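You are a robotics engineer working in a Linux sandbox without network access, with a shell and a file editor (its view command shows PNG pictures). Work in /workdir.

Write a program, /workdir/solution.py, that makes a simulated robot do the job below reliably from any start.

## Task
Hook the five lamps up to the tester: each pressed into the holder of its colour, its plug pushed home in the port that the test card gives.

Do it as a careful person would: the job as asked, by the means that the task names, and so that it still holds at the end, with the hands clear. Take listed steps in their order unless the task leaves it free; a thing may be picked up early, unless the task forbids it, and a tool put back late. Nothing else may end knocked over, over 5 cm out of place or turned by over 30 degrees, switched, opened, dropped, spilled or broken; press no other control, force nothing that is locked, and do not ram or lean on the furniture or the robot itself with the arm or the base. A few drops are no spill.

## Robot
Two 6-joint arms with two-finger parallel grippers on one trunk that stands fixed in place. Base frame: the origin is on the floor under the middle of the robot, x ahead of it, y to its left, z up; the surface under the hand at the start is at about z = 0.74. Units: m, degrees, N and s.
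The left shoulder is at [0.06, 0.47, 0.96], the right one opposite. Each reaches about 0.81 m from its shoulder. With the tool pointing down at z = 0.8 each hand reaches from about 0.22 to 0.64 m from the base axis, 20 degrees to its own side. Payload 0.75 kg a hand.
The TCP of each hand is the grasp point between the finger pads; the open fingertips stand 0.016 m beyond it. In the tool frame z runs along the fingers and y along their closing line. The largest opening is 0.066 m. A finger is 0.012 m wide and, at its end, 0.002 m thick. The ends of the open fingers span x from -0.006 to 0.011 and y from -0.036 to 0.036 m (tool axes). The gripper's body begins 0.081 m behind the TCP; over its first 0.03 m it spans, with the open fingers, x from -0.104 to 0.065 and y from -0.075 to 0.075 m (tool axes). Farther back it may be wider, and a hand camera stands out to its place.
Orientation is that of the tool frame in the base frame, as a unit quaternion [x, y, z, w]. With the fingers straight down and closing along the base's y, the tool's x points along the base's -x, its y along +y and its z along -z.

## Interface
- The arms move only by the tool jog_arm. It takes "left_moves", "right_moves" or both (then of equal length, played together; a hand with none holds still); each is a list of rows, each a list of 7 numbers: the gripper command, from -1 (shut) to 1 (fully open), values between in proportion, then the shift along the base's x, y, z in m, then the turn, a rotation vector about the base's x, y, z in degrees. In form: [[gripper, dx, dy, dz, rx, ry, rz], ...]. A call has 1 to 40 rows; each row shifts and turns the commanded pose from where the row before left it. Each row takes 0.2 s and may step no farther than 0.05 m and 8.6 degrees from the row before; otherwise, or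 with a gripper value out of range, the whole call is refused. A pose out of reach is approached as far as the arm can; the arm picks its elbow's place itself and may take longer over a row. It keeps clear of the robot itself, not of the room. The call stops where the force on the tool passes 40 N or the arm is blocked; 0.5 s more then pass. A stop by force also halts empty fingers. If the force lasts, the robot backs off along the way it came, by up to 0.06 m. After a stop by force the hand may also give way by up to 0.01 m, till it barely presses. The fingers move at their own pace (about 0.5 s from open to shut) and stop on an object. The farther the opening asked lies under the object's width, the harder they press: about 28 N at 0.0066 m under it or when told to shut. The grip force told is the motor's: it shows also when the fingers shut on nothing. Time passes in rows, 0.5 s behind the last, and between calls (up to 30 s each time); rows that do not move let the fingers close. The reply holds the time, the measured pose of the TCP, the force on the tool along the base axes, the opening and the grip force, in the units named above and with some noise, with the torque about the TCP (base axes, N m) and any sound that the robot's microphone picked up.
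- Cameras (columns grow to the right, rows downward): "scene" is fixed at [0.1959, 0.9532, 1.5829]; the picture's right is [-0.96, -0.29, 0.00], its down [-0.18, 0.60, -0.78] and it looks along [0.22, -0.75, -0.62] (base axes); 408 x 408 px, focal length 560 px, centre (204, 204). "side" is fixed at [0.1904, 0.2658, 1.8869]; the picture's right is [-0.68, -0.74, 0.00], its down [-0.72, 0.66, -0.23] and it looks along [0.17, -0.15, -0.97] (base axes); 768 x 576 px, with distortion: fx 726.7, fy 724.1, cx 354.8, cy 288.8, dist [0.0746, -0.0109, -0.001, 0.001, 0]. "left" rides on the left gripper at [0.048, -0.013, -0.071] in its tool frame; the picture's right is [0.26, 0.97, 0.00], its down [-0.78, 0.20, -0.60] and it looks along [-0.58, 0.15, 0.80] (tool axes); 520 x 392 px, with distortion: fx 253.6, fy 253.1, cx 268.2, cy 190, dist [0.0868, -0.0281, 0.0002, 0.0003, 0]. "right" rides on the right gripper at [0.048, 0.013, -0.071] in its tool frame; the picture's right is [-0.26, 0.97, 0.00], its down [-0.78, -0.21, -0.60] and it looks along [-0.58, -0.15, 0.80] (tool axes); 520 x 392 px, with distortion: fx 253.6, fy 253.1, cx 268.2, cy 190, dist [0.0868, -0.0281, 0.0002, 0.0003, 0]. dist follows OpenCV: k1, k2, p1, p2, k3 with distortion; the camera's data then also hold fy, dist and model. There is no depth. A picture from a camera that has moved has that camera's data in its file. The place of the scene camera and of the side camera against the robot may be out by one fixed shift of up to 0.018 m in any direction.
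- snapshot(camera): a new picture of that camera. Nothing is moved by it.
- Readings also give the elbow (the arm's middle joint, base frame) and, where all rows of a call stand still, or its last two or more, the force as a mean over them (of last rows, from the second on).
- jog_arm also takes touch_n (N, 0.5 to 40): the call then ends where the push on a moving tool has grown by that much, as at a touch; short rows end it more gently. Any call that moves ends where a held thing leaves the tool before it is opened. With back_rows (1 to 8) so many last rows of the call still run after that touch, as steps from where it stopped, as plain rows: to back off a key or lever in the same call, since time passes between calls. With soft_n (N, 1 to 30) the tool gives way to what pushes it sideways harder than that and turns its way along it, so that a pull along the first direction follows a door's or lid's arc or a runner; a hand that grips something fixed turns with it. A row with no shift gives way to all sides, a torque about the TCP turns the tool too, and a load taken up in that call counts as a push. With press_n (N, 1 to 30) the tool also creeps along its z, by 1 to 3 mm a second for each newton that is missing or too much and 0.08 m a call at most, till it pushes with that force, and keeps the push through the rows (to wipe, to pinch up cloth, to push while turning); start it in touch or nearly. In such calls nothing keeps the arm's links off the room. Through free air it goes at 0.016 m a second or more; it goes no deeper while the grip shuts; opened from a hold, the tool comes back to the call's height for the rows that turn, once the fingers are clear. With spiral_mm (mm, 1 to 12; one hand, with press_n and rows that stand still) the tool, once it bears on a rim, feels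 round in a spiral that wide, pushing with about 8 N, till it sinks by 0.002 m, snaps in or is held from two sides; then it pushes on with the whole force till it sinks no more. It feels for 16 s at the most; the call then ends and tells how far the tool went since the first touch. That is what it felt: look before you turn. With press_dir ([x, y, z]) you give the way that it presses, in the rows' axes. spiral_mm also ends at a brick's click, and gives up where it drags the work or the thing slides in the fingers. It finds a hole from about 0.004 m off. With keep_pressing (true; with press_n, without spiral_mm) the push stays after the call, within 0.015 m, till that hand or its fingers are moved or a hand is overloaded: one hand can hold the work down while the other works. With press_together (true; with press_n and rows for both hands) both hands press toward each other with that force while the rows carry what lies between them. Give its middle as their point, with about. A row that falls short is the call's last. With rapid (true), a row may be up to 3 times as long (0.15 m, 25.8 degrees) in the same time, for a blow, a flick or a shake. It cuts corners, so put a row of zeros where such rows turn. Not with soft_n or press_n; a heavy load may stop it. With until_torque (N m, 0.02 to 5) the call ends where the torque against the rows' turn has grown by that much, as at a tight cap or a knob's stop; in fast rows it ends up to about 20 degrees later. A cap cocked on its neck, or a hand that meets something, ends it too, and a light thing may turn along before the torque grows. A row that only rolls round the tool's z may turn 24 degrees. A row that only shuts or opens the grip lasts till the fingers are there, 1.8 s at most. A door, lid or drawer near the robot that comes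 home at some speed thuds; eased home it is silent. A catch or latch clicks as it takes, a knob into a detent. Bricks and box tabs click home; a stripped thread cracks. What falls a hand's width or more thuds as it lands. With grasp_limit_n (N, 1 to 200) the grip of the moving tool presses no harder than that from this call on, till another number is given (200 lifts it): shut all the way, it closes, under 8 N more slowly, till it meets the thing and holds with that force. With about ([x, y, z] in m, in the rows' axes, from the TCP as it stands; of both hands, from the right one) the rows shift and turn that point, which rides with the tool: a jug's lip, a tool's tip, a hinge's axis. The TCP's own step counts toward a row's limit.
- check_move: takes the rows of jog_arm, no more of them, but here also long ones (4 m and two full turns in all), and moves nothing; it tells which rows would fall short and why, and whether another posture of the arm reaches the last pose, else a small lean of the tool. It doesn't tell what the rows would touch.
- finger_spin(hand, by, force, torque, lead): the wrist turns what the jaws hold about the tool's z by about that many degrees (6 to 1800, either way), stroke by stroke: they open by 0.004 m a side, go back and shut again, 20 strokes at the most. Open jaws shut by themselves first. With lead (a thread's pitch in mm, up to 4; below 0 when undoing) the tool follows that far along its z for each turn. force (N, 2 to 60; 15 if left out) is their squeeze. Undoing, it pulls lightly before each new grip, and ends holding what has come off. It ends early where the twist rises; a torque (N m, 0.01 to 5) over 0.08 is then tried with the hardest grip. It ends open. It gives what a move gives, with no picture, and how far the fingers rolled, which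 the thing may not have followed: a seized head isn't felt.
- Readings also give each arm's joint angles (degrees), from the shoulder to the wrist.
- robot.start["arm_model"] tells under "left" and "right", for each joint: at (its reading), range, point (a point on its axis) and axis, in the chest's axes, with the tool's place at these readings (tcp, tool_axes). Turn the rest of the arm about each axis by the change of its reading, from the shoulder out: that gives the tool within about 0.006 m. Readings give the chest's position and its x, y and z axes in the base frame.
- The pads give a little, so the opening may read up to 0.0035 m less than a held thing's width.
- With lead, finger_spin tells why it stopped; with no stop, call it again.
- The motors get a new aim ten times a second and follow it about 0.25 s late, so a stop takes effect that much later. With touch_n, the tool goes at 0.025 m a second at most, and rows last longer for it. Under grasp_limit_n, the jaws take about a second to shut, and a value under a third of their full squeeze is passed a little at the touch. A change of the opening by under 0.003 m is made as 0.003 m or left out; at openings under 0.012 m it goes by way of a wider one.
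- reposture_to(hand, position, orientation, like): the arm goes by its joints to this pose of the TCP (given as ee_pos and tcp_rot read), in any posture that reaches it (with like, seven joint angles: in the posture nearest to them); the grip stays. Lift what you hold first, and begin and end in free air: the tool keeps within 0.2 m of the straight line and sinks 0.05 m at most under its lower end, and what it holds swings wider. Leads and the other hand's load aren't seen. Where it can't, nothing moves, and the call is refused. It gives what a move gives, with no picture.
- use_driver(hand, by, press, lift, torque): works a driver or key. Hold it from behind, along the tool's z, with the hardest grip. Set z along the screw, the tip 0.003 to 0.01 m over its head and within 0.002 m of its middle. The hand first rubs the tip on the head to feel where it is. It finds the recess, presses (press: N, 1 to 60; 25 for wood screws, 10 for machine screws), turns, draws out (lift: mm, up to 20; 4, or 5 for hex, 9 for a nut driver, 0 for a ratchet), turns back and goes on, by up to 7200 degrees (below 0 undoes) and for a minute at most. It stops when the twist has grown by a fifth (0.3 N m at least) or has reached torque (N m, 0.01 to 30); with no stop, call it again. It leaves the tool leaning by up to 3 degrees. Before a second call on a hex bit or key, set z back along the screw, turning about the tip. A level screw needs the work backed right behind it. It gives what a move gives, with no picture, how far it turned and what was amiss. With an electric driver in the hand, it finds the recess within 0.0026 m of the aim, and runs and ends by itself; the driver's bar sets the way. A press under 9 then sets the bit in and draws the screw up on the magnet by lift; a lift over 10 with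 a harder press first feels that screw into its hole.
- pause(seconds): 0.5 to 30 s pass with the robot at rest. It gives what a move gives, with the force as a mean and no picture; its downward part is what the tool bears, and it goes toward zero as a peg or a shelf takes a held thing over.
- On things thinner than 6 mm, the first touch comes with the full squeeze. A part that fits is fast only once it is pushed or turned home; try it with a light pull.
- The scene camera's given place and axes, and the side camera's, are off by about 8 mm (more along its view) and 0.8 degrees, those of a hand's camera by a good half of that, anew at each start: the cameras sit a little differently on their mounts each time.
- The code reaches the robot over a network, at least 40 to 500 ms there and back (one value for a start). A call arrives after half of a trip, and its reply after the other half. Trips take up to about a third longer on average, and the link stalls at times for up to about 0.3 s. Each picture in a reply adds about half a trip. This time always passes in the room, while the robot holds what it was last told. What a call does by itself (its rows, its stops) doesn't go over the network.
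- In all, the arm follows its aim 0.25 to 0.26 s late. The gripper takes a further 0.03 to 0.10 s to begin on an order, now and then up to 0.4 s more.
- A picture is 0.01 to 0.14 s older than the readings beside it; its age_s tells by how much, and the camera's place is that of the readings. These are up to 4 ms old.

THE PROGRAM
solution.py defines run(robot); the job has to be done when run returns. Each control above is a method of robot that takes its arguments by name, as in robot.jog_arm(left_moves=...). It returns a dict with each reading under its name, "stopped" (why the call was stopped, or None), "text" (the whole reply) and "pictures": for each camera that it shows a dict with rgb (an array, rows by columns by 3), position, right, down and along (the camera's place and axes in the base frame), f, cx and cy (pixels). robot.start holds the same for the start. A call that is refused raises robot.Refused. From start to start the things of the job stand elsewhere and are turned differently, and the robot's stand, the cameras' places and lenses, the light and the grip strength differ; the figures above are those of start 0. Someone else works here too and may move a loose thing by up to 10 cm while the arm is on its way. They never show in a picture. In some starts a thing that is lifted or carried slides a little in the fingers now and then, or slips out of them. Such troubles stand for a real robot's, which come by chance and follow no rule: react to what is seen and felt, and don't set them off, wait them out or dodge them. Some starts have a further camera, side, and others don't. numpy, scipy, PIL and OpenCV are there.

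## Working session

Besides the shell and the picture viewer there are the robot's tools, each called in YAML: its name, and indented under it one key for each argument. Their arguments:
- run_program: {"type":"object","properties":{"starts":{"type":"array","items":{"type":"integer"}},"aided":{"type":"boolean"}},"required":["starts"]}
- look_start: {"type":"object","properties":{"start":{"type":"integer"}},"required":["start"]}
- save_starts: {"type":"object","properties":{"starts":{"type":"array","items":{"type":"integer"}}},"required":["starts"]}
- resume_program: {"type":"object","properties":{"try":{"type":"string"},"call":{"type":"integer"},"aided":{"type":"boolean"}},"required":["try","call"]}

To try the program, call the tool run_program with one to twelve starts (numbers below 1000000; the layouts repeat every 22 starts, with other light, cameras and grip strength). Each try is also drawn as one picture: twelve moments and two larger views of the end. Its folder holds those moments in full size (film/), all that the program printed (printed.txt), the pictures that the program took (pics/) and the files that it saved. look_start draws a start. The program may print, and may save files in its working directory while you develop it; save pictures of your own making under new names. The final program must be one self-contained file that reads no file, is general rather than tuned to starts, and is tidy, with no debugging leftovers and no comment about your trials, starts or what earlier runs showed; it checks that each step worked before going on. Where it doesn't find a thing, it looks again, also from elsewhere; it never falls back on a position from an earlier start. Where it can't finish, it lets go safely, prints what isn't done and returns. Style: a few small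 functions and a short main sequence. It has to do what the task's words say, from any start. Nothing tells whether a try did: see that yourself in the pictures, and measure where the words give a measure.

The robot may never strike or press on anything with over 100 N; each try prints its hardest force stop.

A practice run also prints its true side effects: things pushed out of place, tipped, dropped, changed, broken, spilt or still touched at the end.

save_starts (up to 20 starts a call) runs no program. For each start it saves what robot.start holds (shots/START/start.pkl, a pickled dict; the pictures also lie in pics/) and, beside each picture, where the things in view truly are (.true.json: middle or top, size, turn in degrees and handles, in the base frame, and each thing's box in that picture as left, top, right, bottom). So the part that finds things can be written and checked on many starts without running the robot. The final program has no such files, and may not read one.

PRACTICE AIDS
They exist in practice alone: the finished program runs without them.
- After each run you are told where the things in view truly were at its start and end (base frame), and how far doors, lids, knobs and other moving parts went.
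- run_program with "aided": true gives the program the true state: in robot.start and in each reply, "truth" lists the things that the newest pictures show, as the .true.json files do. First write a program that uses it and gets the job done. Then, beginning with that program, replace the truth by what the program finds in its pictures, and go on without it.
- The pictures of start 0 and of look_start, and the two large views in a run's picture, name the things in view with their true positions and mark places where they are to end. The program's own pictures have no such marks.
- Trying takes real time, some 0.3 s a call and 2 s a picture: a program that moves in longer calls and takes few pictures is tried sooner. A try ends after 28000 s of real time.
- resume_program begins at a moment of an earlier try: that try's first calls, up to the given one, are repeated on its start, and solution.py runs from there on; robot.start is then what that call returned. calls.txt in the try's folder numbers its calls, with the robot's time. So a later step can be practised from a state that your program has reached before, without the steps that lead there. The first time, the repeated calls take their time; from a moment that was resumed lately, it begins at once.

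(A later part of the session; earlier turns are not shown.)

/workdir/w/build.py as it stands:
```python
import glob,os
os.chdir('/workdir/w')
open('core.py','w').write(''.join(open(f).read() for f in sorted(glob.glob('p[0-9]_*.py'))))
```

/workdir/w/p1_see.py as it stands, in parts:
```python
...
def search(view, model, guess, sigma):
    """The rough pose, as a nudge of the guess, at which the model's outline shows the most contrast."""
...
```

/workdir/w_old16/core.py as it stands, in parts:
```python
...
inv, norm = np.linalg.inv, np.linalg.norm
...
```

View /workdir/w/m2.png

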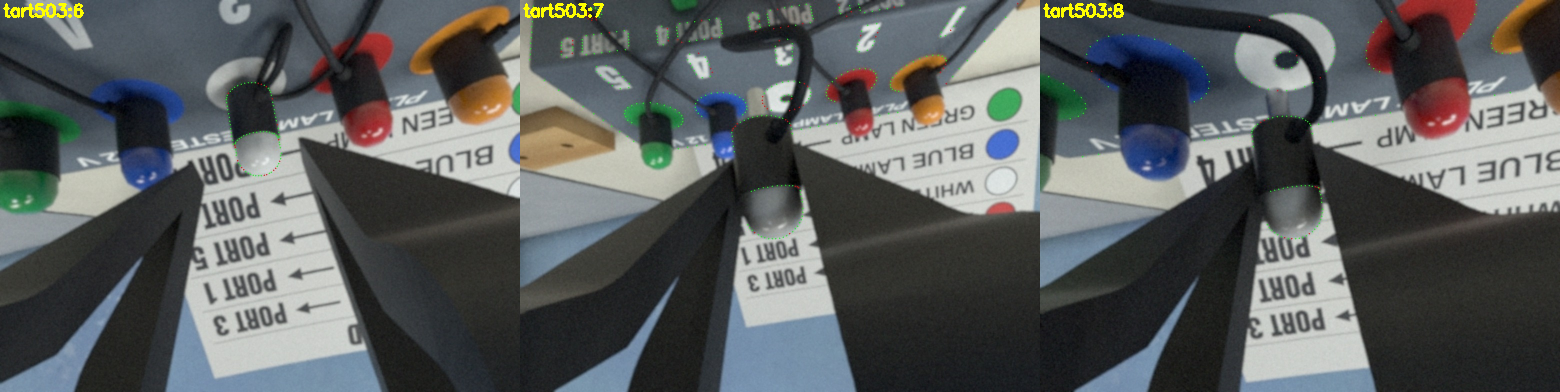

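```bash
cd /workdir; python3 w/build.py; python3 w/lint.py; cp w/core.py solution.py; cp w/core.py w/cand_067.py; mkdir -p w_old17; cp w/p[1-4]_*.py w_old17/; grep -n "seat = \|seat, " solution.py | head -20; grep -n "open(\|import " solution.py
```

```text
finger_model unused {'eye'}
read_digits unused {'middle'}
unknown attrs set()
never used set()
1501 lines, longest 190
344:        self.pose = self.seat = self.home = None
350:        return self.seat is not None and apart(self.seat, self.home) < 0.001
353:        self.seat, self.snapped, self.done = None, False, False
365:        return [] if self.seat is None else [(place(self.seat, x * X), 0.6 * self.WIDTH) for x in np.arange(-0.003, -0.028, -0.008)]
863:        booked = [thing.box(self.tester @ seat) for seat in self.booked if apart(self.tester @ seat, M) > 0.01]
1024:        seat = self.tester @ thing.seat
1025:        M, merit = thing.measure(view, seat, [4, 1.5, 1.5, 4, 4, 4])
1369:                thing.seat = move.goal @ move.put_roll @ (inv(move.pick_roll) if upright(move.goal) else np.eye(4))
7:import contextlib
8:import itertools
9:import re
11:import cv2
12:import numpy as np
13:from scipy.optimize import linear_sum_assignment
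14:from scipy.spatial.transform import Rotation
```

run_program:
  starts: [512,513,514,515,516,517,518,519,520,521,525,531]

```text
start 512: the program ran to its end; ended at 1015 s after 430 calls; force stops 0; side effects: none; picture: runs/067_start512/film.png
truly, at the start (base frame, m): orange lamp lead middle [0.386, 0.071, 0.747]; orange plate lamp middle [0.505, 0.146, 0.774], turned -79.0 degrees; orange lamp plug middle [0.375, -0.083, 0.746], turned -81.0 degrees; red lamp lead middle [0.371, -0.197, 0.747]; red plate lamp middle [0.512, -0.26, 0.774], turned -105.0 degrees; red lamp plug middle [0.332, -0.061, 0.746], turned -112.0 degrees; white lamp lead middle [0.323, 0.215, 0.747]; white plate lamp middle [0.484, 0.254, 0.774], turned -79.0 degrees; white lamp plug middle [0.226, 0.113, 0.746], turned 73.0 degrees; blue lamp lead middle [0.34, -0.263, 0.747]; blue plate lamp middle [0.498, -0.313, 0.774], turned -105.0 degrees; blue lamp plug middle [0.251, -0.153, 0.746], turned 108.0 degrees; green lamp lead middle [0.349, 0.147, 0.747]; green plate lamp middle [0.495, 0.2, 0.774], turned -79.0 degrees; green lamp plug middle [0.301, 0.015, 0.746], turned -72.0 degrees; lamp tester middle [0.507, -0.058, 0.768], turned -102.0 degrees
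truly, at the end (base frame, m): orange lamp lead middle [0.411, 0.041, 0.764]; orange plate lamp middle [0.529, 0.036, 0.807], turned -107.0 degrees; orange lamp plug middle [0.44, -0.041, 0.766], turned -98.0 degrees; red lamp lead middle [0.404, 0.014, 0.766]; red plate lamp middle [0.518, -0.01, 0.807], turned -87.0 degrees; red lamp plug middle [0.462, 0.052, 0.766], turned -106.0 degrees; white lamp lead middle [0.396, -0.045, 0.763]; white plate lamp middle [0.507, -0.057, 0.807], turned -116.0 degrees; white lamp plug middle [0.419, -0.135, 0.766], turned -92.0 degrees; blue lamp lead middle [0.39, -0.043, 0.766]; blue plate lamp middle [0.496, -0.104, 0.807], turned -95.0 degrees; blue lamp plug middle [0.452, 0.005, 0.766], turned -100.0 degrees; green lamp lead middle [0.402, -0.07, 0.772]; green plate lamp middle [0.486, -0.151, 0.807], turned -124.0 degrees; green lamp plug middle [0.43, -0.088, 0.766], turned 76.0 degrees; fixings packet middle [0.335, 0.42, 0.75], turned -4.0 degrees
truly, parts that move: brown kit mailer right inner wall turns from 90 (shut) to 0 (open) degrees: 0 at the start, 0 to 0 on the way, 0 at the end
All five lamps are hooked up.

start 513: the program ran to its end; ended at 3107 s after 949 calls; force stops 2, the hardest at 42 N; side effects: none; picture: runs/067_start513/film.png
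truly, at the start (base frame, m): orange lamp lead middle [0.352, 0.174, 0.747]; orange plate lamp middle [0.471, 0.25, 0.774], turned -79.0 degrees; orange lamp plug middle [0.342, 0.02, 0.746], turned -80.0 degrees; red lamp lead middle [0.319, -0.159, 0.747]; red plate lamp middle [0.473, -0.179, 0.774], turned -88.0 degrees; red lamp plug middle [0.243, -0.041, 0.746], turned -95.0 degrees; white lamp lead middle [0.288, 0.318, 0.747]; white plate lamp middle [0.45, 0.358, 0.774], turned -79.0 degrees; white lamp plug middle [0.192, 0.215, 0.746], turned 73.0 degrees; blue lamp lead middle [0.308, -0.231, 0.747]; blue plate lamp middle [0.475, -0.234, 0.774], turned -88.0 degrees; blue lamp plug middle [0.192, -0.152, 0.746], turned 125.0 degrees; green lamp lead middle [0.315, 0.25, 0.747]; green plate lamp middle [0.46, 0.304, 0.774], turned -79.0 degrees; green lamp plug middle [0.267, 0.118, 0.746], turned -71.0 degrees; lamp tester middle [0.5, 0.035, 0.768], turned -90.0 degrees
truly, at the end (base frame, m): orange lamp lead middle [0.393, 0.109, 0.763]; orange plate lamp middle [0.503, 0.131, 0.807], turned -85.0 degrees; orange lamp plug middle [0.439, 0.032, 0.766], turned 68.0 degrees; red lamp lead middle [0.39, 0.088, 0.769]; red plate lamp middle [0.505, 0.083, 0.807], turned -64.0 degrees; red lamp plug middle [0.434, 0.128, 0.766], turned 92.0 degrees; white lamp lead middle [0.406, -0.026, 0.766]; white plate lamp middle [0.507, 0.035, 0.807], turned -95.0 degrees; white lamp plug middle [0.443, -0.064, 0.766], turned -88.0 degrees; blue lamp lead middle [0.405, -0.003, 0.763]; blue plate lamp middle [0.51, -0.013, 0.807], turned -71.0 degrees; blue lamp plug middle [0.437, 0.08, 0.766], turned 106.0 degrees; green lamp lead middle [0.405, 0.002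, 0.791]; green plate lamp middle [0.512, -0.061, 0.807], turned -117.0 degrees; green lamp plug middle [0.441, -0.016, 0.766], turned -80.0 degrees; gold bolt pot middle [0.375, -0.545, 0.769], turned 21.0 degrees
the white plug was not gripped; trying again
the white plug is not where it was; trying again
the white plug is not where it was; trying again
the white plug is not where it was; trying again
the white plug is not where it was; trying again
the white plug is not where it was; trying again
no hand can get at the white plug; trying again
the white plug is not where it was; trying again
the white plug is not where it was; trying again
no hand can get at the white plug; trying again
the white plug is not where it was; trying again
the white plug is not where it was; trying again
the white plug is not where it was; trying again
the white plug is not where it was; trying again
the white plug is not where it was; trying again
the white plug did not go into its socket; trying again
the white plug was not gripped; trying again
All five lamps are hooked up.

start 514: the program ran to its end; ended at 1075 s after 488 calls; force stops 2, the hardest at 40 N; side effects: none; picture: runs/067_start514/film.png
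truly, at the start (base frame, m): orange lamp lead middle [0.379, 0.06, 0.747]; orange plate lamp middle [0.515, 0.093, 0.774], turned -98.0 degrees; orange lamp plug middle [0.32, -0.083, 0.746], turned -99.0 degrees; red lamp lead middle [0.353, -0.274, 0.747]; red plate lamp middle [0.505, -0.306, 0.774], turned -92.0 degrees; red lamp plug middle [0.286, -0.151, 0.746], turned -99.0 degrees; white lamp lead middle [0.364, 0.217, 0.747]; white plate lamp middle [0.53, 0.202, 0.774], turned -98.0 degrees; white lamp plug middle [0.24, 0.15, 0.746], turned 55.0 degrees; blue lamp lead middle [0.337, -0.346, 0.747]; blue plate lamp middle [0.503, -0.36, 0.774], turned -92.0 degrees; blue lamp plug middle [0.227, -0.258, 0.746], turned 121.0 degrees; green lamp lead middle [0.368, 0.143, 0.747]; green plate lamp middle [0.522, 0.147, 0.774], turned -98.0 degrees; green lamp plug middle [0.28, 0.033, 0.746], turned -90.0 degrees; lamp tester middle [0.469, -0.109, 0.768], turned -94.0 degrees
truly, at the end (base frame, m): orange lamp lead middle [0.375, -0.007, 0.764]; orange plate lamp middle [0.476, -0.013, 0.807], turned -113.0 degrees; orange lamp plug middle [0.4, -0.104, 0.766], turned 85.0 degrees; red lamp lead middle [0.374, -0.013, 0.767]; red plate lamp middle [0.472, -0.061, 0.807], turned -63.0 degrees; red lamp plug middle [0.407, -0.009, 0.766], turned -56.0 degrees; white lamp lead middle [0.39, -0.091, 0.778]; white plate lamp middle [0.469, -0.109, 0.807], turned -158.0 degrees; white lamp plug middle [0.394, -0.2, 0.766], turned -90.0 degrees; blue lamp lead middle [0.373, -0.137, 0.785]; blue plate lamp middle [0.466, -0.157, 0.807], turned -82.0 degrees; blue lamp plug middle [0.404, -0.057, 0.765], turned 127.0 degrees; green lamp lead middle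 [0.393, -0.132, 0.766]; green plate lamp middle [0.463, -0.205, 0.807], turned -127.0 degrees; green lamp plug middle [0.398, -0.152, 0.766], turned -59.0 degrees; brown kit mailer right front ear middle [0.273, 0.535, 0.741], turned to -0.0 degrees (shut 90.0, open 0.0)
truly, parts that move: brown kit mailer right front ear turns from 90 (shut) to 0 (open) degrees: -0 at the start, -0 to -0 on the way, -0 at the end
All five lamps are hooked up.

start 515: the program ran to its end; ended at 1334 s after 562 calls; force stops 1, the hardest at 40 N; side effects: none; picture: runs/067_start515/film.png
truly, at the start (base frame, m): orange lamp lead middle [0.454, 0.171, 0.747]; orange plate lamp middle [0.593, 0.188, 0.774], turned -104.0 degrees; orange lamp plug middle [0.379, 0.036, 0.746], turned -106.0 degrees; red lamp lead middle [0.384, -0.252, 0.747]; red plate lamp middle [0.537, -0.276, 0.774], turned -90.0 degrees; red lamp plug middle [0.312, -0.132, 0.746], turned -97.0 degrees; white lamp lead middle [0.458, 0.328, 0.747]; white plate lamp middle [0.621, 0.295, 0.774], turned -104.0 degrees; white lamp plug middle [0.327, 0.276, 0.746], turned 48.0 degrees; blue lamp lead middle [0.371, -0.324, 0.747]; blue plate lamp middle [0.538, -0.331, 0.774], turned -90.0 degrees; blue lamp plug middle [0.257, -0.242, 0.746], turned 123.0 degrees; green lamp lead middle [0.453, 0.255, 0.747]; green plate lamp middle [0.607, 0.241, 0.774], turned -104.0 degrees; green lamp plug middle [0.353, 0.156, 0.746], turned -97.0 degrees; lamp tester middle [0.533, -0.059, 0.768], turned -105.0 degrees
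truly, at the end (base frame, m): orange lamp lead middle [0.458, 0.057, 0.765]; orange plate lamp middle [0.565, 0.033, 0.807], turned -136.0 degrees; orange lamp plug middle [0.471, -0.038, 0.766], turned -99.0 degrees; red lamp lead middle [0.443, 0.003, 0.767]; red plate lamp middle [0.551, -0.013, 0.807], turned -63.0 degrees; red lamp plug middle [0.5, 0.053, 0.766], turned -111.0 degrees; white lamp lead middle [0.465, -0.04, 0.783]; white plate lamp middle [0.537, -0.059, 0.807], turned -152.0 degrees; white lamp plug middle [0.443, -0.13, 0.766], turned 72.0 degrees; blue lamp lead middle [0.422, -0.053, 0.765]; blue plate lamp middle [0.522, -0.105, 0.807], turned -83.0 degrees; blue lamp plug middle [0.486, 0.007, 0.766], turned 74.0 degrees; green lamp lead middle [0.449, -0.06, 0.789]; green plate lamp middle [0.508, -0.15, 0.807], turned -154.0 degrees; green lamp plug middle [0.457, -0.084, 0.766], turned 69.0 degrees; fixings packet middle [0.335, 0.42, 0.75], turned -4.0 degrees
truly, parts that move: brown kit mailer right inner wall turns from 90 (shut) to 0 (open) degrees: 0 at the start, 0 to 0 on the way, 0 at the end
the red plug is not where it was; trying again
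the red plug was not gripped; trying again
the red plug is not where it was; trying again
the red plug does not show in the fingers; trying again
All five lamps are hooked up.

start 516: the program ran to its end; ended at 1058 s after 494 calls; force stops 0; side effects: none; picture: runs/067_start516/film.png
truly, at the start (base frame, m): orange lamp lead middle [0.411, -0.033, 0.747]; orange plate lamp middle [0.543, 0.016, 0.774], turned -91.0 degrees; orange lamp plug middle [0.369, -0.182, 0.746], turned -92.0 degrees; red lamp lead middle [0.469, -0.357, 0.747]; red plate lamp middle [0.624, -0.36, 0.774], turned -82.0 degrees; red lamp plug middle [0.38, -0.248, 0.746], turned -89.0 degrees; white lamp lead middle [0.378, 0.121, 0.747]; white plate lamp middle [0.545, 0.126, 0.774], turned -91.0 degrees; white lamp plug middle [0.263, 0.04, 0.746], turned 61.0 degrees; blue lamp lead middle [0.466, -0.43, 0.747]; blue plate lamp middle [0.631, -0.414, 0.774], turned -82.0 degrees; blue lamp plug middle [0.341, -0.364, 0.746], turned 131.0 degrees; green lamp lead middle [0.39, 0.049, 0.747]; green plate lamp middle [0.544, 0.071, 0.774], turned -91.0 degrees; green lamp plug middle [0.316, -0.071, 0.746], turned -83.0 degrees; lamp rack middle [0.544, 0.071, 0.751], turned -91.0 degrees
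truly, at the end (base frame, m): orange lamp lead middle [0.396, -0.118, 0.769]; orange plate lamp middle [0.502, -0.072, 0.807], turned -95.0 degrees; orange lamp plug middle [0.423, -0.16, 0.766], turned -95.0 degrees; red lamp lead middle [0.404, -0.101, 0.769]; red plate lamp middle [0.497, -0.12, 0.807], turned -88.0 degrees; red lamp plug middle [0.433, -0.064, 0.766], turned -148.0 degrees; white lamp lead middle [0.374, -0.179, 0.767]; white plate lamp middle [0.491, -0.167, 0.807], turned -121.0 degrees; white lamp plug middle [0.413, -0.255, 0.766], turned 85.0 degrees; blue lamp lead middle [0.371, -0.169, 0.77]; blue plate lamp middle [0.486, -0.215, 0.807], turned -110.0 degrees; blue lamp plug middle [0.427, -0.113, 0.767], turned 42.0 degrees; green lamp lead middle [0.405, -0.196, 0.769]; green plate lamp middle [0.481, -0.263, 0.807], turned -130.0 degrees; green lamp plug middle [0.417, -0.207, 0.766], turned -94.0 degrees; brown kit mailer right front ear middle [0.273, 0.485, 0.741], turned to -0.0 degrees (shut 90.0, open 0.0)
truly, parts that move: brown kit mailer right front ear turns from 90 (shut) to 0 (open) degrees: -0 at the start, -0 to -0 on the way, -0 at the end
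All five lamps are hooked up.

start 517: the program ran to its end; ended at 1146 s after 453 calls; force stops 2, the hardest at 40 N; side effects: none; picture: runs/067_start517/film.png
truly, at the start (base frame, m): orange lamp lead middle [0.372, 0.08, 0.747]; orange plate lamp middle [0.506, 0.122, 0.774], turned -94.0 degrees; orange lamp plug middle [0.322, -0.066, 0.746], turned -96.0 degrees; red lamp lead middle [0.325, -0.298, 0.747]; red plate lamp middle [0.479, -0.28, 0.774], turned -74.0 degrees; red lamp plug middle [0.222, -0.202, 0.746], turned -81.0 degrees; white lamp lead middle [0.348, 0.236, 0.747]; white plate lamp middle [0.514, 0.232, 0.774], turned -94.0 degrees; white lamp plug middle [0.228, 0.162, 0.746], turned 58.0 degrees; blue lamp lead middle [0.332, -0.371, 0.747]; blue plate lamp middle [0.494, -0.332, 0.774], turned -74.0 degrees; blue lamp plug middle [0.2, -0.323, 0.746], turned 139.0 degrees; green lamp lead middle [0.356, 0.163, 0.747]; green plate lamp middle [0.51, 0.177, 0.774], turned -94.0 degrees; green lamp plug middle [0.275, 0.048, 0.746], turned -87.0 degrees; lamp tester middle [0.471, -0.095, 0.768], turned -82.0 degrees
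truly, at the end (base frame, m): orange lamp lead middle [0.373, -0.018, 0.765]; orange plate lamp middle [0.458, 0.0, 0.807], turned -105.0 degrees; orange lamp plug middle [0.405, -0.105, 0.766], turned 99.0 degrees; red lamp lead middle [0.37, -0.071, 0.777]; red plate lamp middle [0.466, -0.047, 0.807], turned -49.0 degrees; red lamp plug middle [0.39, -0.01, 0.766], turned 115.0 degrees; white lamp lead middle [0.375, -0.101, 0.774]; white plate lamp middle [0.473, -0.095, 0.807], turned -136.0 degrees; white lamp plug middle [0.417, -0.2, 0.766], turned 97.0 degrees; blue lamp lead middle [0.394, -0.157, 0.762]; blue plate lamp middle [0.48, -0.142, 0.807], turned -41.0 degrees; blue lamp plug middle [0.397, -0.058, 0.766], turned -58.0 degrees; green lamp lead middle [0.403, -0.142, 0.763]; green plate lamp middle [0.487, -0.19, 0.807], turned -109.0 degrees; green lamp plug middle [0.41, -0.152, 0.767], turned -92.0 degrees; brown kit mailer right outer wall middle [0.315, 0.527, 0.741], turned to 0.0 degrees (shut 90.0, open 0.0)
truly, parts that move: brown kit mailer right outer wall turns from 90 (shut) to 0 (open) degrees: 0 at the start, 0 to 0 on the way, 0 at the end; brown kit mailer right wall top turns from 90 (shut) to 0 (open) degrees: 0 at the start, 0 to 0 on the way, 0 at the end
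the fingers did not get round the white plug; trying again
All five lamps are hooked up.

start 518: the program ran to its end; ended at 1389 s after 511 calls; force stops 0; side effects: none; picture: runs/067_start518/film.png
truly, at the start (base frame, m): orange lamp lead middle [0.438, 0.05, 0.747]; orange plate lamp middle [0.578, 0.063, 0.774], turned -106.0 degrees; orange lamp plug middle [0.359, -0.083, 0.746], turned -108.0 degrees; red lamp lead middle [0.505, -0.309, 0.747]; red plate lamp middle [0.647, -0.369, 0.774], turned -104.0 degrees; red lamp plug middle [0.463, -0.175, 0.746], turned -111.0 degrees; white lamp lead middle [0.447, 0.207, 0.747]; white plate lamp middle [0.608, 0.169, 0.774], turned -106.0 degrees; white lamp plug middle [0.314, 0.159, 0.746], turned 46.0 degrees; blue lamp lead middle [0.475, -0.376, 0.747]; blue plate lamp middle [0.634, -0.423, 0.774], turned -104.0 degrees; blue lamp plug middle [0.384, -0.268, 0.746], turned 109.0 degrees; green lamp lead middle [0.439, 0.134, 0.747]; green plate lamp middle [0.593, 0.116, 0.774], turned -106.0 degrees; green lamp plug middle [0.337, 0.038, 0.746], turned -98.0 degrees; brown kit mailer middle [0.415, 0.64, 0.741], turned -90.0 degrees
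truly, at the end (base frame, m): orange lamp lead middle [0.481, -0.088, 0.777]; orange plate lamp middle [0.555, -0.068, 0.807], turned -119.0 degrees; orange lamp plug middle [0.502, -0.172, 0.766], turned 33.0 degrees; red lamp lead middle [0.45, -0.129, 0.761]; red plate lamp middle [0.562, -0.115, 0.807], turned -86.0 degrees; red lamp plug middle [0.488, -0.078, 0.766], turned 99.0 degrees; white lamp lead middle [0.503, -0.23, 0.778]; white plate lamp middle [0.569, -0.163, 0.807], turned -70.0 degrees; white lamp plug middle [0.516, -0.268, 0.766], turned -80.0 degrees; blue lamp lead middle [0.459, -0.187, 0.762]; blue plate lamp middle [0.576, -0.21, 0.807], turned -92.0 degrees; blue lamp plug middle [0.494, -0.125, 0.766], turned -178.0 degrees; green lamp lead middle [0.476, -0.225, 0.763]; green plate lamp middle [0.583, -0.258, 0.807], turned -90.0 degrees; green lamp plug middle [0.509, -0.22, 0.766], turned -82.0 degrees; brown kit mailer right front ear middle [0.323, 0.485, 0.741], turned to -0.0 degrees (shut 90.0, open 0.0)
truly, parts that move: brown kit mailer right front ear turns from 90 (shut) to 0 (open) degrees: -0 at the start, -0 to -0 on the way, -0 at the end
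All five lamps are hooked up.

start 519: the program ran to its end; ended at 938 s after 400 calls; force stops 0; side effects: none; picture: runs/067_start519/film.png
truly, at the start (base frame, m): orange lamp lead middle [0.375, 0.116, 0.747]; orange plate lamp middle [0.507, 0.163, 0.774], turned -92.0 degrees; orange lamp plug middle [0.33, -0.032, 0.746], turned -93.0 degrees; red lamp lead middle [0.382, -0.25, 0.747]; red plate lamp middle [0.536, -0.236, 0.774], turned -76.0 degrees; red lamp plug middle [0.282, -0.151, 0.746], turned -83.0 degrees; white lamp lead middle [0.345, 0.271, 0.747]; white plate lamp middle [0.511, 0.272, 0.774], turned -92.0 degrees; white lamp plug middle [0.228, 0.192, 0.746], turned 60.0 degrees; blue lamp lead middle [0.387, -0.323, 0.747]; blue plate lamp middle [0.55, -0.29, 0.774], turned -76.0 degrees; blue lamp plug middle [0.256, -0.271, 0.746], turned 137.0 degrees; green lamp lead middle [0.355, 0.198, 0.747]; green plate lamp middle [0.509, 0.218, 0.774], turned -92.0 degrees; green lamp plug middle [0.279, 0.08, 0.746], turned -84.0 degrees; lamp tester middle [0.447, -0.022, 0.768], turned -102.0 degrees
truly, at the end (base frame, m): orange lamp lead middle [0.35, 0.078, 0.765]; orange plate lamp middle [0.466, 0.072, 0.807], turned -107.0 degrees; orange lamp plug middle [0.379, -0.008, 0.766], turned -15.0 degrees; red lamp lead middle [0.355, 0.015, 0.775]; red plate lamp middle [0.456, 0.025, 0.807], turned -55.0 degrees; red lamp plug middle [0.398, 0.086, 0.766], turned -103.0 degrees; white lamp lead middle [0.338, -0.015, 0.774]; white plate lamp middle [0.447, -0.022, 0.807], turned -116.0 degrees; white lamp plug middle [0.36, -0.102, 0.766], turned -101.0 degrees; blue lamp lead middle [0.333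, -0.031, 0.771]; blue plate lamp middle [0.437, -0.069, 0.807], turned -63.0 degrees; blue lamp plug middle [0.389, 0.039, 0.766], turned -107.0 degrees; green lamp lead middle [0.321, -0.066, 0.767]; green plate lamp middle [0.427, -0.116, 0.807], turned -136.0 degrees; green lamp plug middle [0.37, -0.055, 0.766], turned -102.0 degrees; brown kit mailer right inner wall middle [0.315, 0.508, 0.741], turned to 0.0 degrees (shut 90.0, open 0.0)
truly, parts that move: brown kit mailer right inner wall turns from 90 (shut) to 0 (open) degrees: 0 at the start, 0 to 0 on the way, 0 at the end
the white plug was not gripped; trying again
All five lamps are hooked up.

start 520: the program ran to its end; ended at 917 s after 427 calls; force stops 0; side effects: none; picture: runs/067_start520/film.png
truly, at the start (base frame, m): orange lamp lead middle [0.413, 0.236, 0.747]; orange plate lamp middle [0.539, 0.298, 0.774], turned -86.0 degrees; orange lamp plug middle [0.386, 0.084, 0.746], turned -87.0 degrees; red lamp lead middle [0.461, -0.18, 0.747]; red plate lamp middle [0.612, -0.146, 0.774], turned -68.0 degrees; red lamp plug middle [0.348, -0.095, 0.746], turned -75.0 degrees; white lamp lead middle [0.366, 0.387, 0.747]; white plate lamp middle [0.531, 0.407, 0.774], turned -86.0 degrees; white lamp plug middle [0.259, 0.295, 0.746], turned 67.0 degrees; blue lamp lead middle [0.475, -0.252, 0.747]; blue plate lamp middle [0.632, -0.197, 0.774], turned -68.0 degrees; blue lamp plug middle [0.339, -0.218, 0.746], turned 145.0 degrees; green lamp lead middle [0.385, 0.316, 0.747]; green plate lamp middle [0.535, 0.352, 0.774], turned -86.0 degrees; green lamp plug middle [0.322, 0.19, 0.746], turned -78.0 degrees; lamp tester middle [0.496, 0.065, 0.768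], turned -96.0 degrees
truly, at the end (base frame, m): orange lamp lead middle [0.391, 0.155, 0.765]; orange plate lamp middle [0.506, 0.161, 0.807], turned -107.0 degrees; orange lamp plug middle [0.428, 0.073, 0.766], turned 60.0 degrees; red lamp lead middle [0.385, 0.124, 0.765]; red plate lamp middle [0.501, 0.113, 0.807], turned -69.0 degrees; red lamp plug middle [0.438, 0.168, 0.766], turned 84.0 degrees; white lamp lead middle [0.393, 0.013, 0.771]; white plate lamp middle [0.496, 0.065, 0.807], turned -87.0 degrees; white lamp plug middle [0.417, -0.023, 0.766], turned 94.0 degrees; blue lamp lead middle [0.379, 0.064, 0.767]; blue plate lamp middle [0.491, 0.017, 0.807], turned -62.0 degrees; blue lamp plug middle [0.433, 0.12, 0.766], turned -97.0 degrees; green lamp lead middle [0.37, 0.007, 0.771]; green plate lamp middle [0.486, -0.03, 0.807], turned -131.0 degrees; green lamp plug middle [0.423, 0.025, 0.766], turned -96.0 degrees; fixings packet middle [0.335, 0.52, 0.75], turned -4.0 degrees
All five lamps are hooked up.

start 521: the program ran to its end; ended at 958 s after 417 calls; force stops 0; side effects: none; picture: runs/067_start521/film.png
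truly, at the start (base frame, m): orange lamp lead middle [0.42, 0.223, 0.747]; orange plate lamp middle [0.54, 0.295, 0.774], turned -81.0 degrees; orange lamp plug middle [0.405, 0.07, 0.746], turned -82.0 degrees; red lamp lead middle [0.41, -0.21, 0.747]; red plate lamp middle [0.558, -0.252, 0.774], turned -97.0 degrees; red lamp plug middle [0.352, -0.081, 0.746], turned -104.0 degrees; white lamp lead middle [0.36, 0.369, 0.747]; white plate lamp middle [0.523, 0.404, 0.774], turned -81.0 degrees; white lamp plug middle [0.261, 0.269, 0.746], turned 72.0 degrees; blue lamp lead middle [0.388, -0.279, 0.747]; blue plate lamp middle [0.552, -0.307, 0.774], turned -97.0 degrees; blue lamp plug middle [0.285, -0.184, 0.746], turned 116.0 degrees; green lamp lead middle [0.385, 0.3, 0.747]; green plate lamp middle [0.532, 0.349, 0.774], turned -81.0 degrees; green lamp plug middle [0.333, 0.169, 0.746], turned -73.0 degrees; lamp tester middle [0.501, 0.01, 0.768], turned -95.0 degrees
truly, at the end (base frame, m): orange lamp lead middle [0.409, 0.048, 0.767]; orange plate lamp middle [0.509, 0.106, 0.807], turned -95.0 degrees; orange lamp plug middle [0.433, 0.016, 0.766], turned -95.0 degrees; red lamp lead middle [0.407, 0.078, 0.766]; red plate lamp middle [0.505, 0.058, 0.807], turned -57.0 degrees; red lamp plug middle [0.44, 0.112, 0.766], turned -101.0 degrees; white lamp lead middle [0.402, -0.041, 0.765]; white plate lamp middle [0.501, 0.01, 0.807], turned -107.0 degrees; white lamp plug middle [0.425, -0.08, 0.766], turned 102.0 degrees; blue lamp lead middle [0.39, -0.012, 0.766]; blue plate lamp middle [0.497, -0.037, 0.807], turned -66.0 degrees; blue lamp plug middle [0.436, 0.064, 0.766], turned -95.0 degrees; green lamp lead middle [0.372, -0.051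, 0.779]; green plate lamp middle [0.493, -0.085, 0.807], turned -101.0 degrees; green lamp plug middle [0.429, -0.032, 0.766], turned 88.0 degrees; gold bolt pot middle [0.375, -0.595, 0.769], turned 21.0 degrees
All five lamps are hooked up.

start 525: the program ran to its end; ended at 1269 s after 454 calls; force stops 1, the hardest at 40 N; side effects: none; picture: runs/067_start525/film.png
truly, at the start (base frame, m): orange lamp lead middle [0.378, 0.118, 0.747]; orange plate lamp middle [0.514, 0.154, 0.774], turned -97.0 degrees; orange lamp plug middle [0.322, -0.025, 0.746], turned -98.0 degrees; red lamp lead middle [0.383, -0.247, 0.747]; red plate lamp middle [0.536, -0.272, 0.774], turned -90.0 degrees; red lamp plug middle [0.311, -0.126, 0.746], turned -97.0 degrees; white lamp lead middle [0.361, 0.275, 0.747]; white plate lamp middle [0.527, 0.264, 0.774], turned -97.0 degrees; white lamp plug middle [0.238, 0.206, 0.746], turned 56.0 degrees; blue lamp lead middle [0.37, -0.319, 0.747]; blue plate lamp middle [0.536, -0.327, 0.774], turned -90.0 degrees; blue lamp plug middle [0.256, -0.236, 0.746], turned 123.0 degrees; green lamp lead middle [0.366, 0.202, 0.747]; green plate lamp middle [0.52, 0.209, 0.774], turned -97.0 degrees; green lamp plug middle [0.28, 0.09, 0.746], turned -89.0 degrees; lamp rack middle [0.52, 0.209, 0.751], turned -97.0 degrees
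truly, at the end (base frame, m): orange lamp lead middle [0.411, 0.063, 0.766]; orange plate lamp middle [0.524, 0.053, 0.807], turned -120.0 degrees; orange lamp plug middle [0.437, -0.027, 0.766], turned -25.0 degrees; red lamp lead middle [0.419, 0.046, 0.766]; red plate lamp middle [0.514, 0.006, 0.807], turned -71.0 degrees; red lamp plug middle [0.457, 0.067, 0.766], turned -130.0 degrees; white lamp lead middle [0.412, -0.026, 0.773]; white plate lamp middle [0.505, -0.041, 0.807], turned -138.0 degrees; white lamp plug middle [0.418, -0.121, 0.765], turned 79.0 degrees; blue lamp lead middle [0.389, -0.04, 0.765]; blue plate lamp middle [0.495, -0.088, 0.807], turned -83.0 degrees; blue lamp plug middle [0.445, 0.022, 0.766], turned -104.0 degrees; green lamp lead middle [0.406, -0.042, 0.771]; green plate lamp middle [0.485, -0.135, 0.807], turned -121.0 degrees; green lamp plug middle [0.428, -0.074, 0.766], turned -99.0 degrees; brown kit mailer right inner wall middle [0.365, 0.508, 0.741], turned to 0.0 degrees (shut 90.0, open 0.0)
truly, parts that move: brown kit mailer right inner wall turns from 90 (shut) to 0 (open) degrees: 0 at the start, 0 to 0 on the way, 0 at the end
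All five lamps are hooked up.

start 531: the program ran to its end; ended at 1105 s after 455 calls; force stops 0; side effects: none; picture: runs/067_start531/film.png
truly, at the start (base frame, m): orange lamp lead middle [0.401, 0.196, 0.747]; orange plate lamp middle [0.527, 0.258, 0.774], turned -85.0 degrees; orange lamp plug middle [0.374, 0.044, 0.746], turned -87.0 degrees; red lamp lead middle [0.394, -0.197, 0.747]; red plate lamp middle [0.542, -0.242, 0.774], turned -98.0 degrees; red lamp plug middle [0.339, -0.068, 0.746], turned -105.0 degrees; white lamp lead middle [0.353, 0.346, 0.747]; white plate lamp middle [0.518, 0.367, 0.774], turned -85.0 degrees; white lamp plug middle [0.246, 0.254, 0.746], turned 67.0 degrees; blue lamp lead middle [0.371, -0.267, 0.747]; blue plate lamp middle [0.535, -0.297, 0.774], turned -98.0 degrees; blue lamp plug middle [0.27, -0.169, 0.746], turned 115.0 degrees; green lamp lead middle [0.372, 0.275, 0.747]; green plate lamp middle [0.522, 0.313, 0.774], turned -85.0 degrees; green lamp plug middle [0.31, 0.149, 0.746], turned -78.0 degrees; lamp tester middle [0.521, -0.002, 0.768], turned -107.0 degrees
truly, at the end (base frame, m): orange lamp lead middle [0.435, 0.106, 0.765]; orange plate lamp middle [0.55, 0.09, 0.807], turned -114.0 degrees; orange lamp plug middle [0.456, 0.018, 0.766], turned 41.0 degrees; red lamp lead middle [0.431, 0.081, 0.764]; red plate lamp middle [0.535, 0.044, 0.807], turned -65.0 degrees; red lamp plug middle [0.483, 0.11, 0.766], turned -112.0 degrees; white lamp lead middle [0.427, -0.04, 0.769]; white plate lamp middle [0.521, -0.002, 0.807], turned -107.0 degrees; white lamp plug middle [0.426, -0.073, 0.766], turned 80.0 degrees; blue lamp lead middle [0.407, -0.003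, 0.767]; blue plate lamp middle [0.507, -0.048, 0.807], turned -84.0 degrees; blue lamp plug middle [0.47, 0.064, 0.766], turned 72.0 degrees; green lamp lead middle [0.421, -0.007, 0.763]; green plate lamp middle [0.492, -0.094, 0.807], turned -134.0 degrees; green lamp plug middle [0.44, -0.026, 0.766], turned -119.0 degrees; fixings packet middle [0.335, 0.47, 0.75], turned -4.0 degrees
All five lamps are hooked up.
```

```bash
cd /workdir; python3 - <<'E'
import numpy as np
# per start: lamps o,r,w,b,g then plugs o,r,w,b,g (mm), tester start (x,y,yaw)
D={512:([529,36,518,-10,507,-57,496,-104,486,-151],[440,-41,462,52,419,-135,452,5,430,-88],(507,-58,-102)),
513:([503,131,505,83,507,35,510,-13,512,-61],[439,32,434,128,443,-64,437,80,441,-16],(500,35,-90)),
514:([476,-13,472,-61,469,-109,466,-157,463,-205],[400,-104,407,-9,394,-200,404,-57,398,-152],(469,-109,-94)),
515:([565,33,551,-13,537,-59,522,-105,508,-150],[471,-38,500,53,443,-130,486,7,457,-84],(533,-59,-105)),
516:([502,-72,497,-120,491,-167,486,-215,481,-263],[423,-160,433,-64,413,-255,427,-113,417,-207],None),
517:([458,0,466,-47,473,-95,480,-142,487,-190],[405,-105,390,-10,417,-200,397,-58,410,-152],(471,-95,-82)),
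518:([555,-68,562,-115,569,-163,576,-210,583,-258],[502,-172,488,-78,516,-268,494,-125,509,-220],None),
519:([466,72,456,25,447,-22,437,-69,427,-116],[379,-8,398,86,360,-102,389,39,370,-55],(447,-22,-102)),
520:([506,161,501,113,496,65,491,17,486,-30],[428,73,438,168,417,-23,433,120,423,25],(496,65,-96)),
521:([509,106,505,58,501,10,497,-37,493,-85],[433,16,440,112,425,-80,436,64,429,-32],(501,10,-95)),
525:([524,53,514,6,505,-41,495,-88,485,-135],[437,-27,457,67,418,-121,445,22,428,-74],None),
531:([550,90,535,44,521,-2,507,-48,492,-94],[456,18,483,110,426,-73,470,64,440,-26],(521,-2,-107))}
for s,(L,P,T) in D.items():
    L=np.reshape(L,(5,2)).astype(float);P=np.reshape(P,(5,2)); c=L.mean(0); y=np.polyfit([2,1,0,-1,-2],L,1)[0]; y/=np.linalg.norm(y); x=np.array([y[1],-y[0]])
    print(s,'depth',((P-c)@x).round(1),'port',(3-(P-c)@y/48).round(1),'tester moved',None if T is None else (round(np.linalg.norm(c-T[:2])),round(np.degrees(np.arctan2(x[1],x[0]))-90-T[2])))
E
sed -n 1,16p solution.py
```

```text
512 depth [-69.1 -68.6 -68.4 -67.8 -68.3] port [3. 1. 5. 2. 4.] tester moved (1, -1)
513 depth [-68.5 -68.9 -69.1 -68.2 -68.8] port [3. 1. 5. 2. 4.] tester moved (7, 3)
514 depth [-69.4 -68.7 -69.  -68.5 -68.2] port [3. 1. 5. 2. 4.] tester moved (0, 0)
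515 depth [-68.8 -68.3 -68.1 -67.9 -68.5] port [3. 1. 5. 2. 4.] tester moved (4, -2)
516 depth [-68.8 -69.5 -68.2 -70.  -69.6] port [3. 1. 5. 2. 4.] tester moved None
517 depth [-68.6 -69.2 -70.9 -69.4 -70.7] port [3. 1. 5. 2. 4.] tester moved (2, 1)
518 depth [-67.6 -67.8 -67.8 -68.7 -67.7] port [3. 1. 5. 2. 4.] tester moved None
519 depth [-69.  -69.4 -68.6 -68.7 -68.3] port [3. 1. 5. 2. 4.] tester moved (0, 0)
520 depth [-68.4 -68.4 -69.4 -68.4 -68.4] port [3. 1. 5. 2. 4.] tester moved (0, 0)
521 depth [-68.2 -69.3 -68.2 -69.3 -68.2] port [3. 1. 5. 2. 4.] tester moved (0, 0)
525 depth [-69.  -68.4 -68.6 -71.1 -68.3] port [3. 1. 5. 2. 4.] tester moved None
531 depth [-68.  -69.7 -69.5 -68.4 -70.1] port [3. 1. 5. 2. 4.] tester moved (0, 0)
"""Hooks five lamps up to the tester: each lamp into the holder of its colour, then its plug into the port on the card.

Everything is found with the hand cameras and measured anew by the hand that works on it, because the arms'
readings are only good locally. Poses are 4 x 4 matrices in the base frame. A lamp's or plug's own frame has
its origin where the pin leaves the body, and the pin points along x; a socket's frame is that of the thing at home in it.
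"""
import contextlib
import itertools
import re

import cv2
import numpy as np
from scipy.optimize import linear_sum_assignment
from scipy.spatial.transform import Rotation

X, Y, Z = np.eye(3)
```

View /workdir/runs/067_start513/film.png

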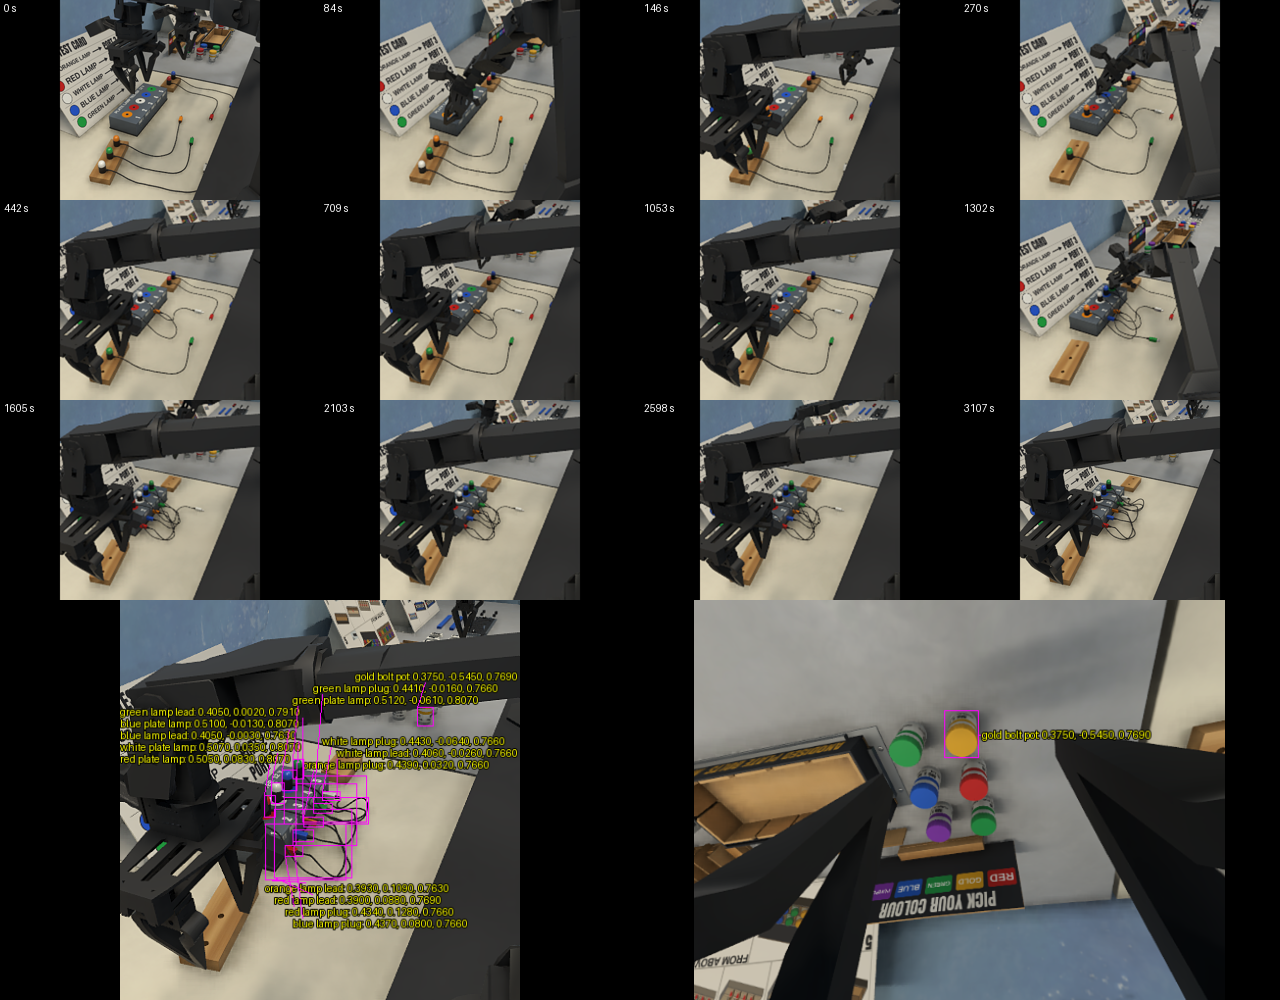

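```bash
cd /workdir; python3 - <<'E'
import re,glob,collections
C=collections.Counter(); ex=[]
for f in sorted(glob.glob('runs/0[4-6]*/log.txt')):
    cur=None; st={}; last={}
    for l in open(f):
        m=re.search(r'mount =+ (\w+ \w+)',l)
        if m: cur=m.group(1)
        m=re.search(r'push (SNAP|FAIL)',l)
        if m: st[cur]=(m.group(1),l.strip()[:150])
        m=re.search(r'see_seated -> (\w+ plug) \[(\S+).*rel \[ *(-?\d+)',l)
        if m and m.group(1) in st: last[m.group(1),st[m.group(1)]]=(int(m.group(3)),float(m.group(2)))
    for (n,(s,l)),(x,p) in last.items():
        C[s,x]+=1
        if s=='SNAP' and x<=-71 or s=='FAIL': ex.append((f[5:18],n,x,p,l))
print(sorted(C.items()))
for e in ex[-24:]: print(*e)
E
```

```text
[(('FAIL', -74), 2), (('FAIL', -73), 5), (('FAIL', -72), 2), (('FAIL', -71), 8), (('FAIL', -70), 16), (('FAIL', -69), 7), (('SNAP', -72), 3), (('SNAP', -71), 7), (('SNAP', -70), 43), (('SNAP', -69), 119), (('SNAP', -68), 99), (('SNAP', -67), 9)]
054_start7910 green plug -70 -0.4 567  1422   push FAIL 19.6N 8.3 8.7 8.8 8.8 8.9 8.9 9.1 9.1 9.2 11.1 (11.1 4.8 -1.3) F [ 8 15 19 18 18 31 26 31 35]
054_start7910 green plug -70 0.1 596  1493   push FAIL 20.5N 7.4 7.7 7.9 7.9 8.0 8.1 8.1 8.3 9.1 10.1 (10.1 4.1 -0.7) F [13 17 19 19 25 24 33 29 33]
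054_start7910 blue plug -72 -1.2 157   393    push SNAP 15.9N 5.4 6.9 7.4 8.6 10.3 11.2 (11.2 0.4 -0.6) F [25 22 20 29 28]
054_start8111 orange plug -70 -0.4 169   397    push FAIL 20.5N 4.3 5.3 5.9 6.4 7.2 9.0 9.5 (9.5 -1.0 -0.1) F [17 25 15 27 27 29]
054_start8111 white plug -72 -8.4 372   859    push FAIL 15.2N 3.4 3.9 4.5 4.6 4.9 4.9 (4.9 -1.6 -0.9) F [26 18 31 40 23]
054_start8111 white plug -72 -3.5 406   946   push SNAP 25.3N -9.0 -9.0 -9.1 -9.2 -9.2 -9.2 -9.2 -9.0 -9.0 -8.9 -8.2 -7.4 (-7.4 4.7 3.5) F [ 9 13 14 13 16 17 24 25 24 26 28]
062_start334/ red plug -74 -3.3 426   942    push FAIL 13.6N 4.9 5.7 6.2 10.9 14.6 (14.6 3.3 0.4) F [19 25 14 11]
062_start334/ green plug -71 -0.6 198   459    push SNAP 11.3N 5.3 6.2 7.0 10.3 (10.3 -0.7 0.2) F [15 17 20]
062_start337/ white plug -71 -0.8 671  1560    push FAIL 18.2N 6.3 6.7 7.6 8.8 9.1 9.8 10.4 (10.4 0.4 -0.8) F [16 20 14 25 28 30]
062_start337/ white plug -70 -0.3 703  1638   push FAIL 20.7N 9.7 10.1 10.1 10.4 10.8 10.8 12.3 12.6 13.4 14.8 (14.8 4.4 2.9) F [12 12 20 11 24 23 20 21 25]
062_start337/ white plug -71 -2.7 731  1698   push FAIL 16.1N 10.8 11.0 11.1 11.1 11.3 11.8 15.1 19.8 (19.8 1.1 2.6) F [10 11  8 11 17 13 17]
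062_start337/ white plug -70 -2.0 762  1767   push FAIL 18.4N 7.0 7.5 7.5 7.6 7.8 9.2 9.6 11.0 13.9 (13.9 3.3 6.0) F [ 4 16  9 11 20 23 22 19]
062_start337/ white plug -70 -0.4 793  1834   push FAIL 20.7N 4.2 4.5 4.6 5.0 5.1 5.6 6.0 7.5 8.8 11.8 (11.8 5.8 5.2) F [16 16 15 15 13 21 22 27 21]
062_start337/ white plug -70 -0.4 825  1915   push FAIL 20.6N 11.4 11.7 11.7 11.8 11.7 11.8 12.4 13.1 13.2 13.3 13.3 13.2 (13.2 4.4 -1.9) F [19  8 13 14 24 23 31 34 17 37 28]
062_start337/ white plug -71 -1.4 858  2000   push FAIL 23.0N 9.4 9.5 9.6 9.7 9.7 10.0 11.1 11.8 12.0 13.6 15.2 (15.2 2.4 2.5) F [10  5 12 19 12 16 16 23 24 37]
062_start339/ blue plug -70 -0.6 362   872    push FAIL 20.5N 4.1 4.6 5.1 5.8 8.2 9.8 11.1 12.2 (12.2 2.9 -0.2) F [18 22 23 12 25 14 19]
062_start342/ red plug -73 -3.3 90   232    push FAIL 15.0N 4.8 5.8 6.1 7.1 9.5 11.8 (11.8 1.9 -0.6) F [23 25 32 26 25]
062_start349/ blue plug -71 -1.3 317   715    push FAIL 23.8N 3.4 3.7 4.4 5.7 6.5 6.6 7.0 7.2 8.4 (8.4 1.8 -0.7) F [22 16 24 22 25 27 24 33]
062_start350/ orange plug -71 -0.1 406   962    push SNAP 13.6N 5.6 6.8 7.6 10.3 10.6 (10.6 -0.6 -0.9) F [20 27 20 22]
063_start331/ orange plug -71 -2.1 400  1000    push FAIL 21.3N 5.2 6.6 6.9 7.6 8.0 8.2 8.3 8.8 (8.8 1.3 -0.4) F [14 25 25 23 25 29 33]
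063_start333/ green plug -71 -1.2 468  1008    push SNAP 11.3N 6.3 7.4 8.0 9.3 (9.3 0.5 -0.7) F [24 21 22]
063_start335/ blue plug -72 -4.4 646  1600    push FAIL 22.8N 3.5 3.9 4.7 5.0 5.5 5.6 5.7 5.7 (5.7 0.9 -1.4) F [20 17 24 14 22 21 27]
063_start404/ orange plug -70 -0.7 201   520    push FAIL 20.3N 4.7 5.1 5.5 6.0 6.4 6.7 6.7 6.7 6.8 6.8 8.5 (8.5 0.6 0.3) F [29 19 20 34 37 37 35 33 23 28]
063_start405/ red plug -71 -0.7 164   423    push FAIL 15.9N 5.4 6.2 7.0 7.4 9.7 12.4 (12.4 1.2 0.3) F [ 9 22 17 11 12]
```

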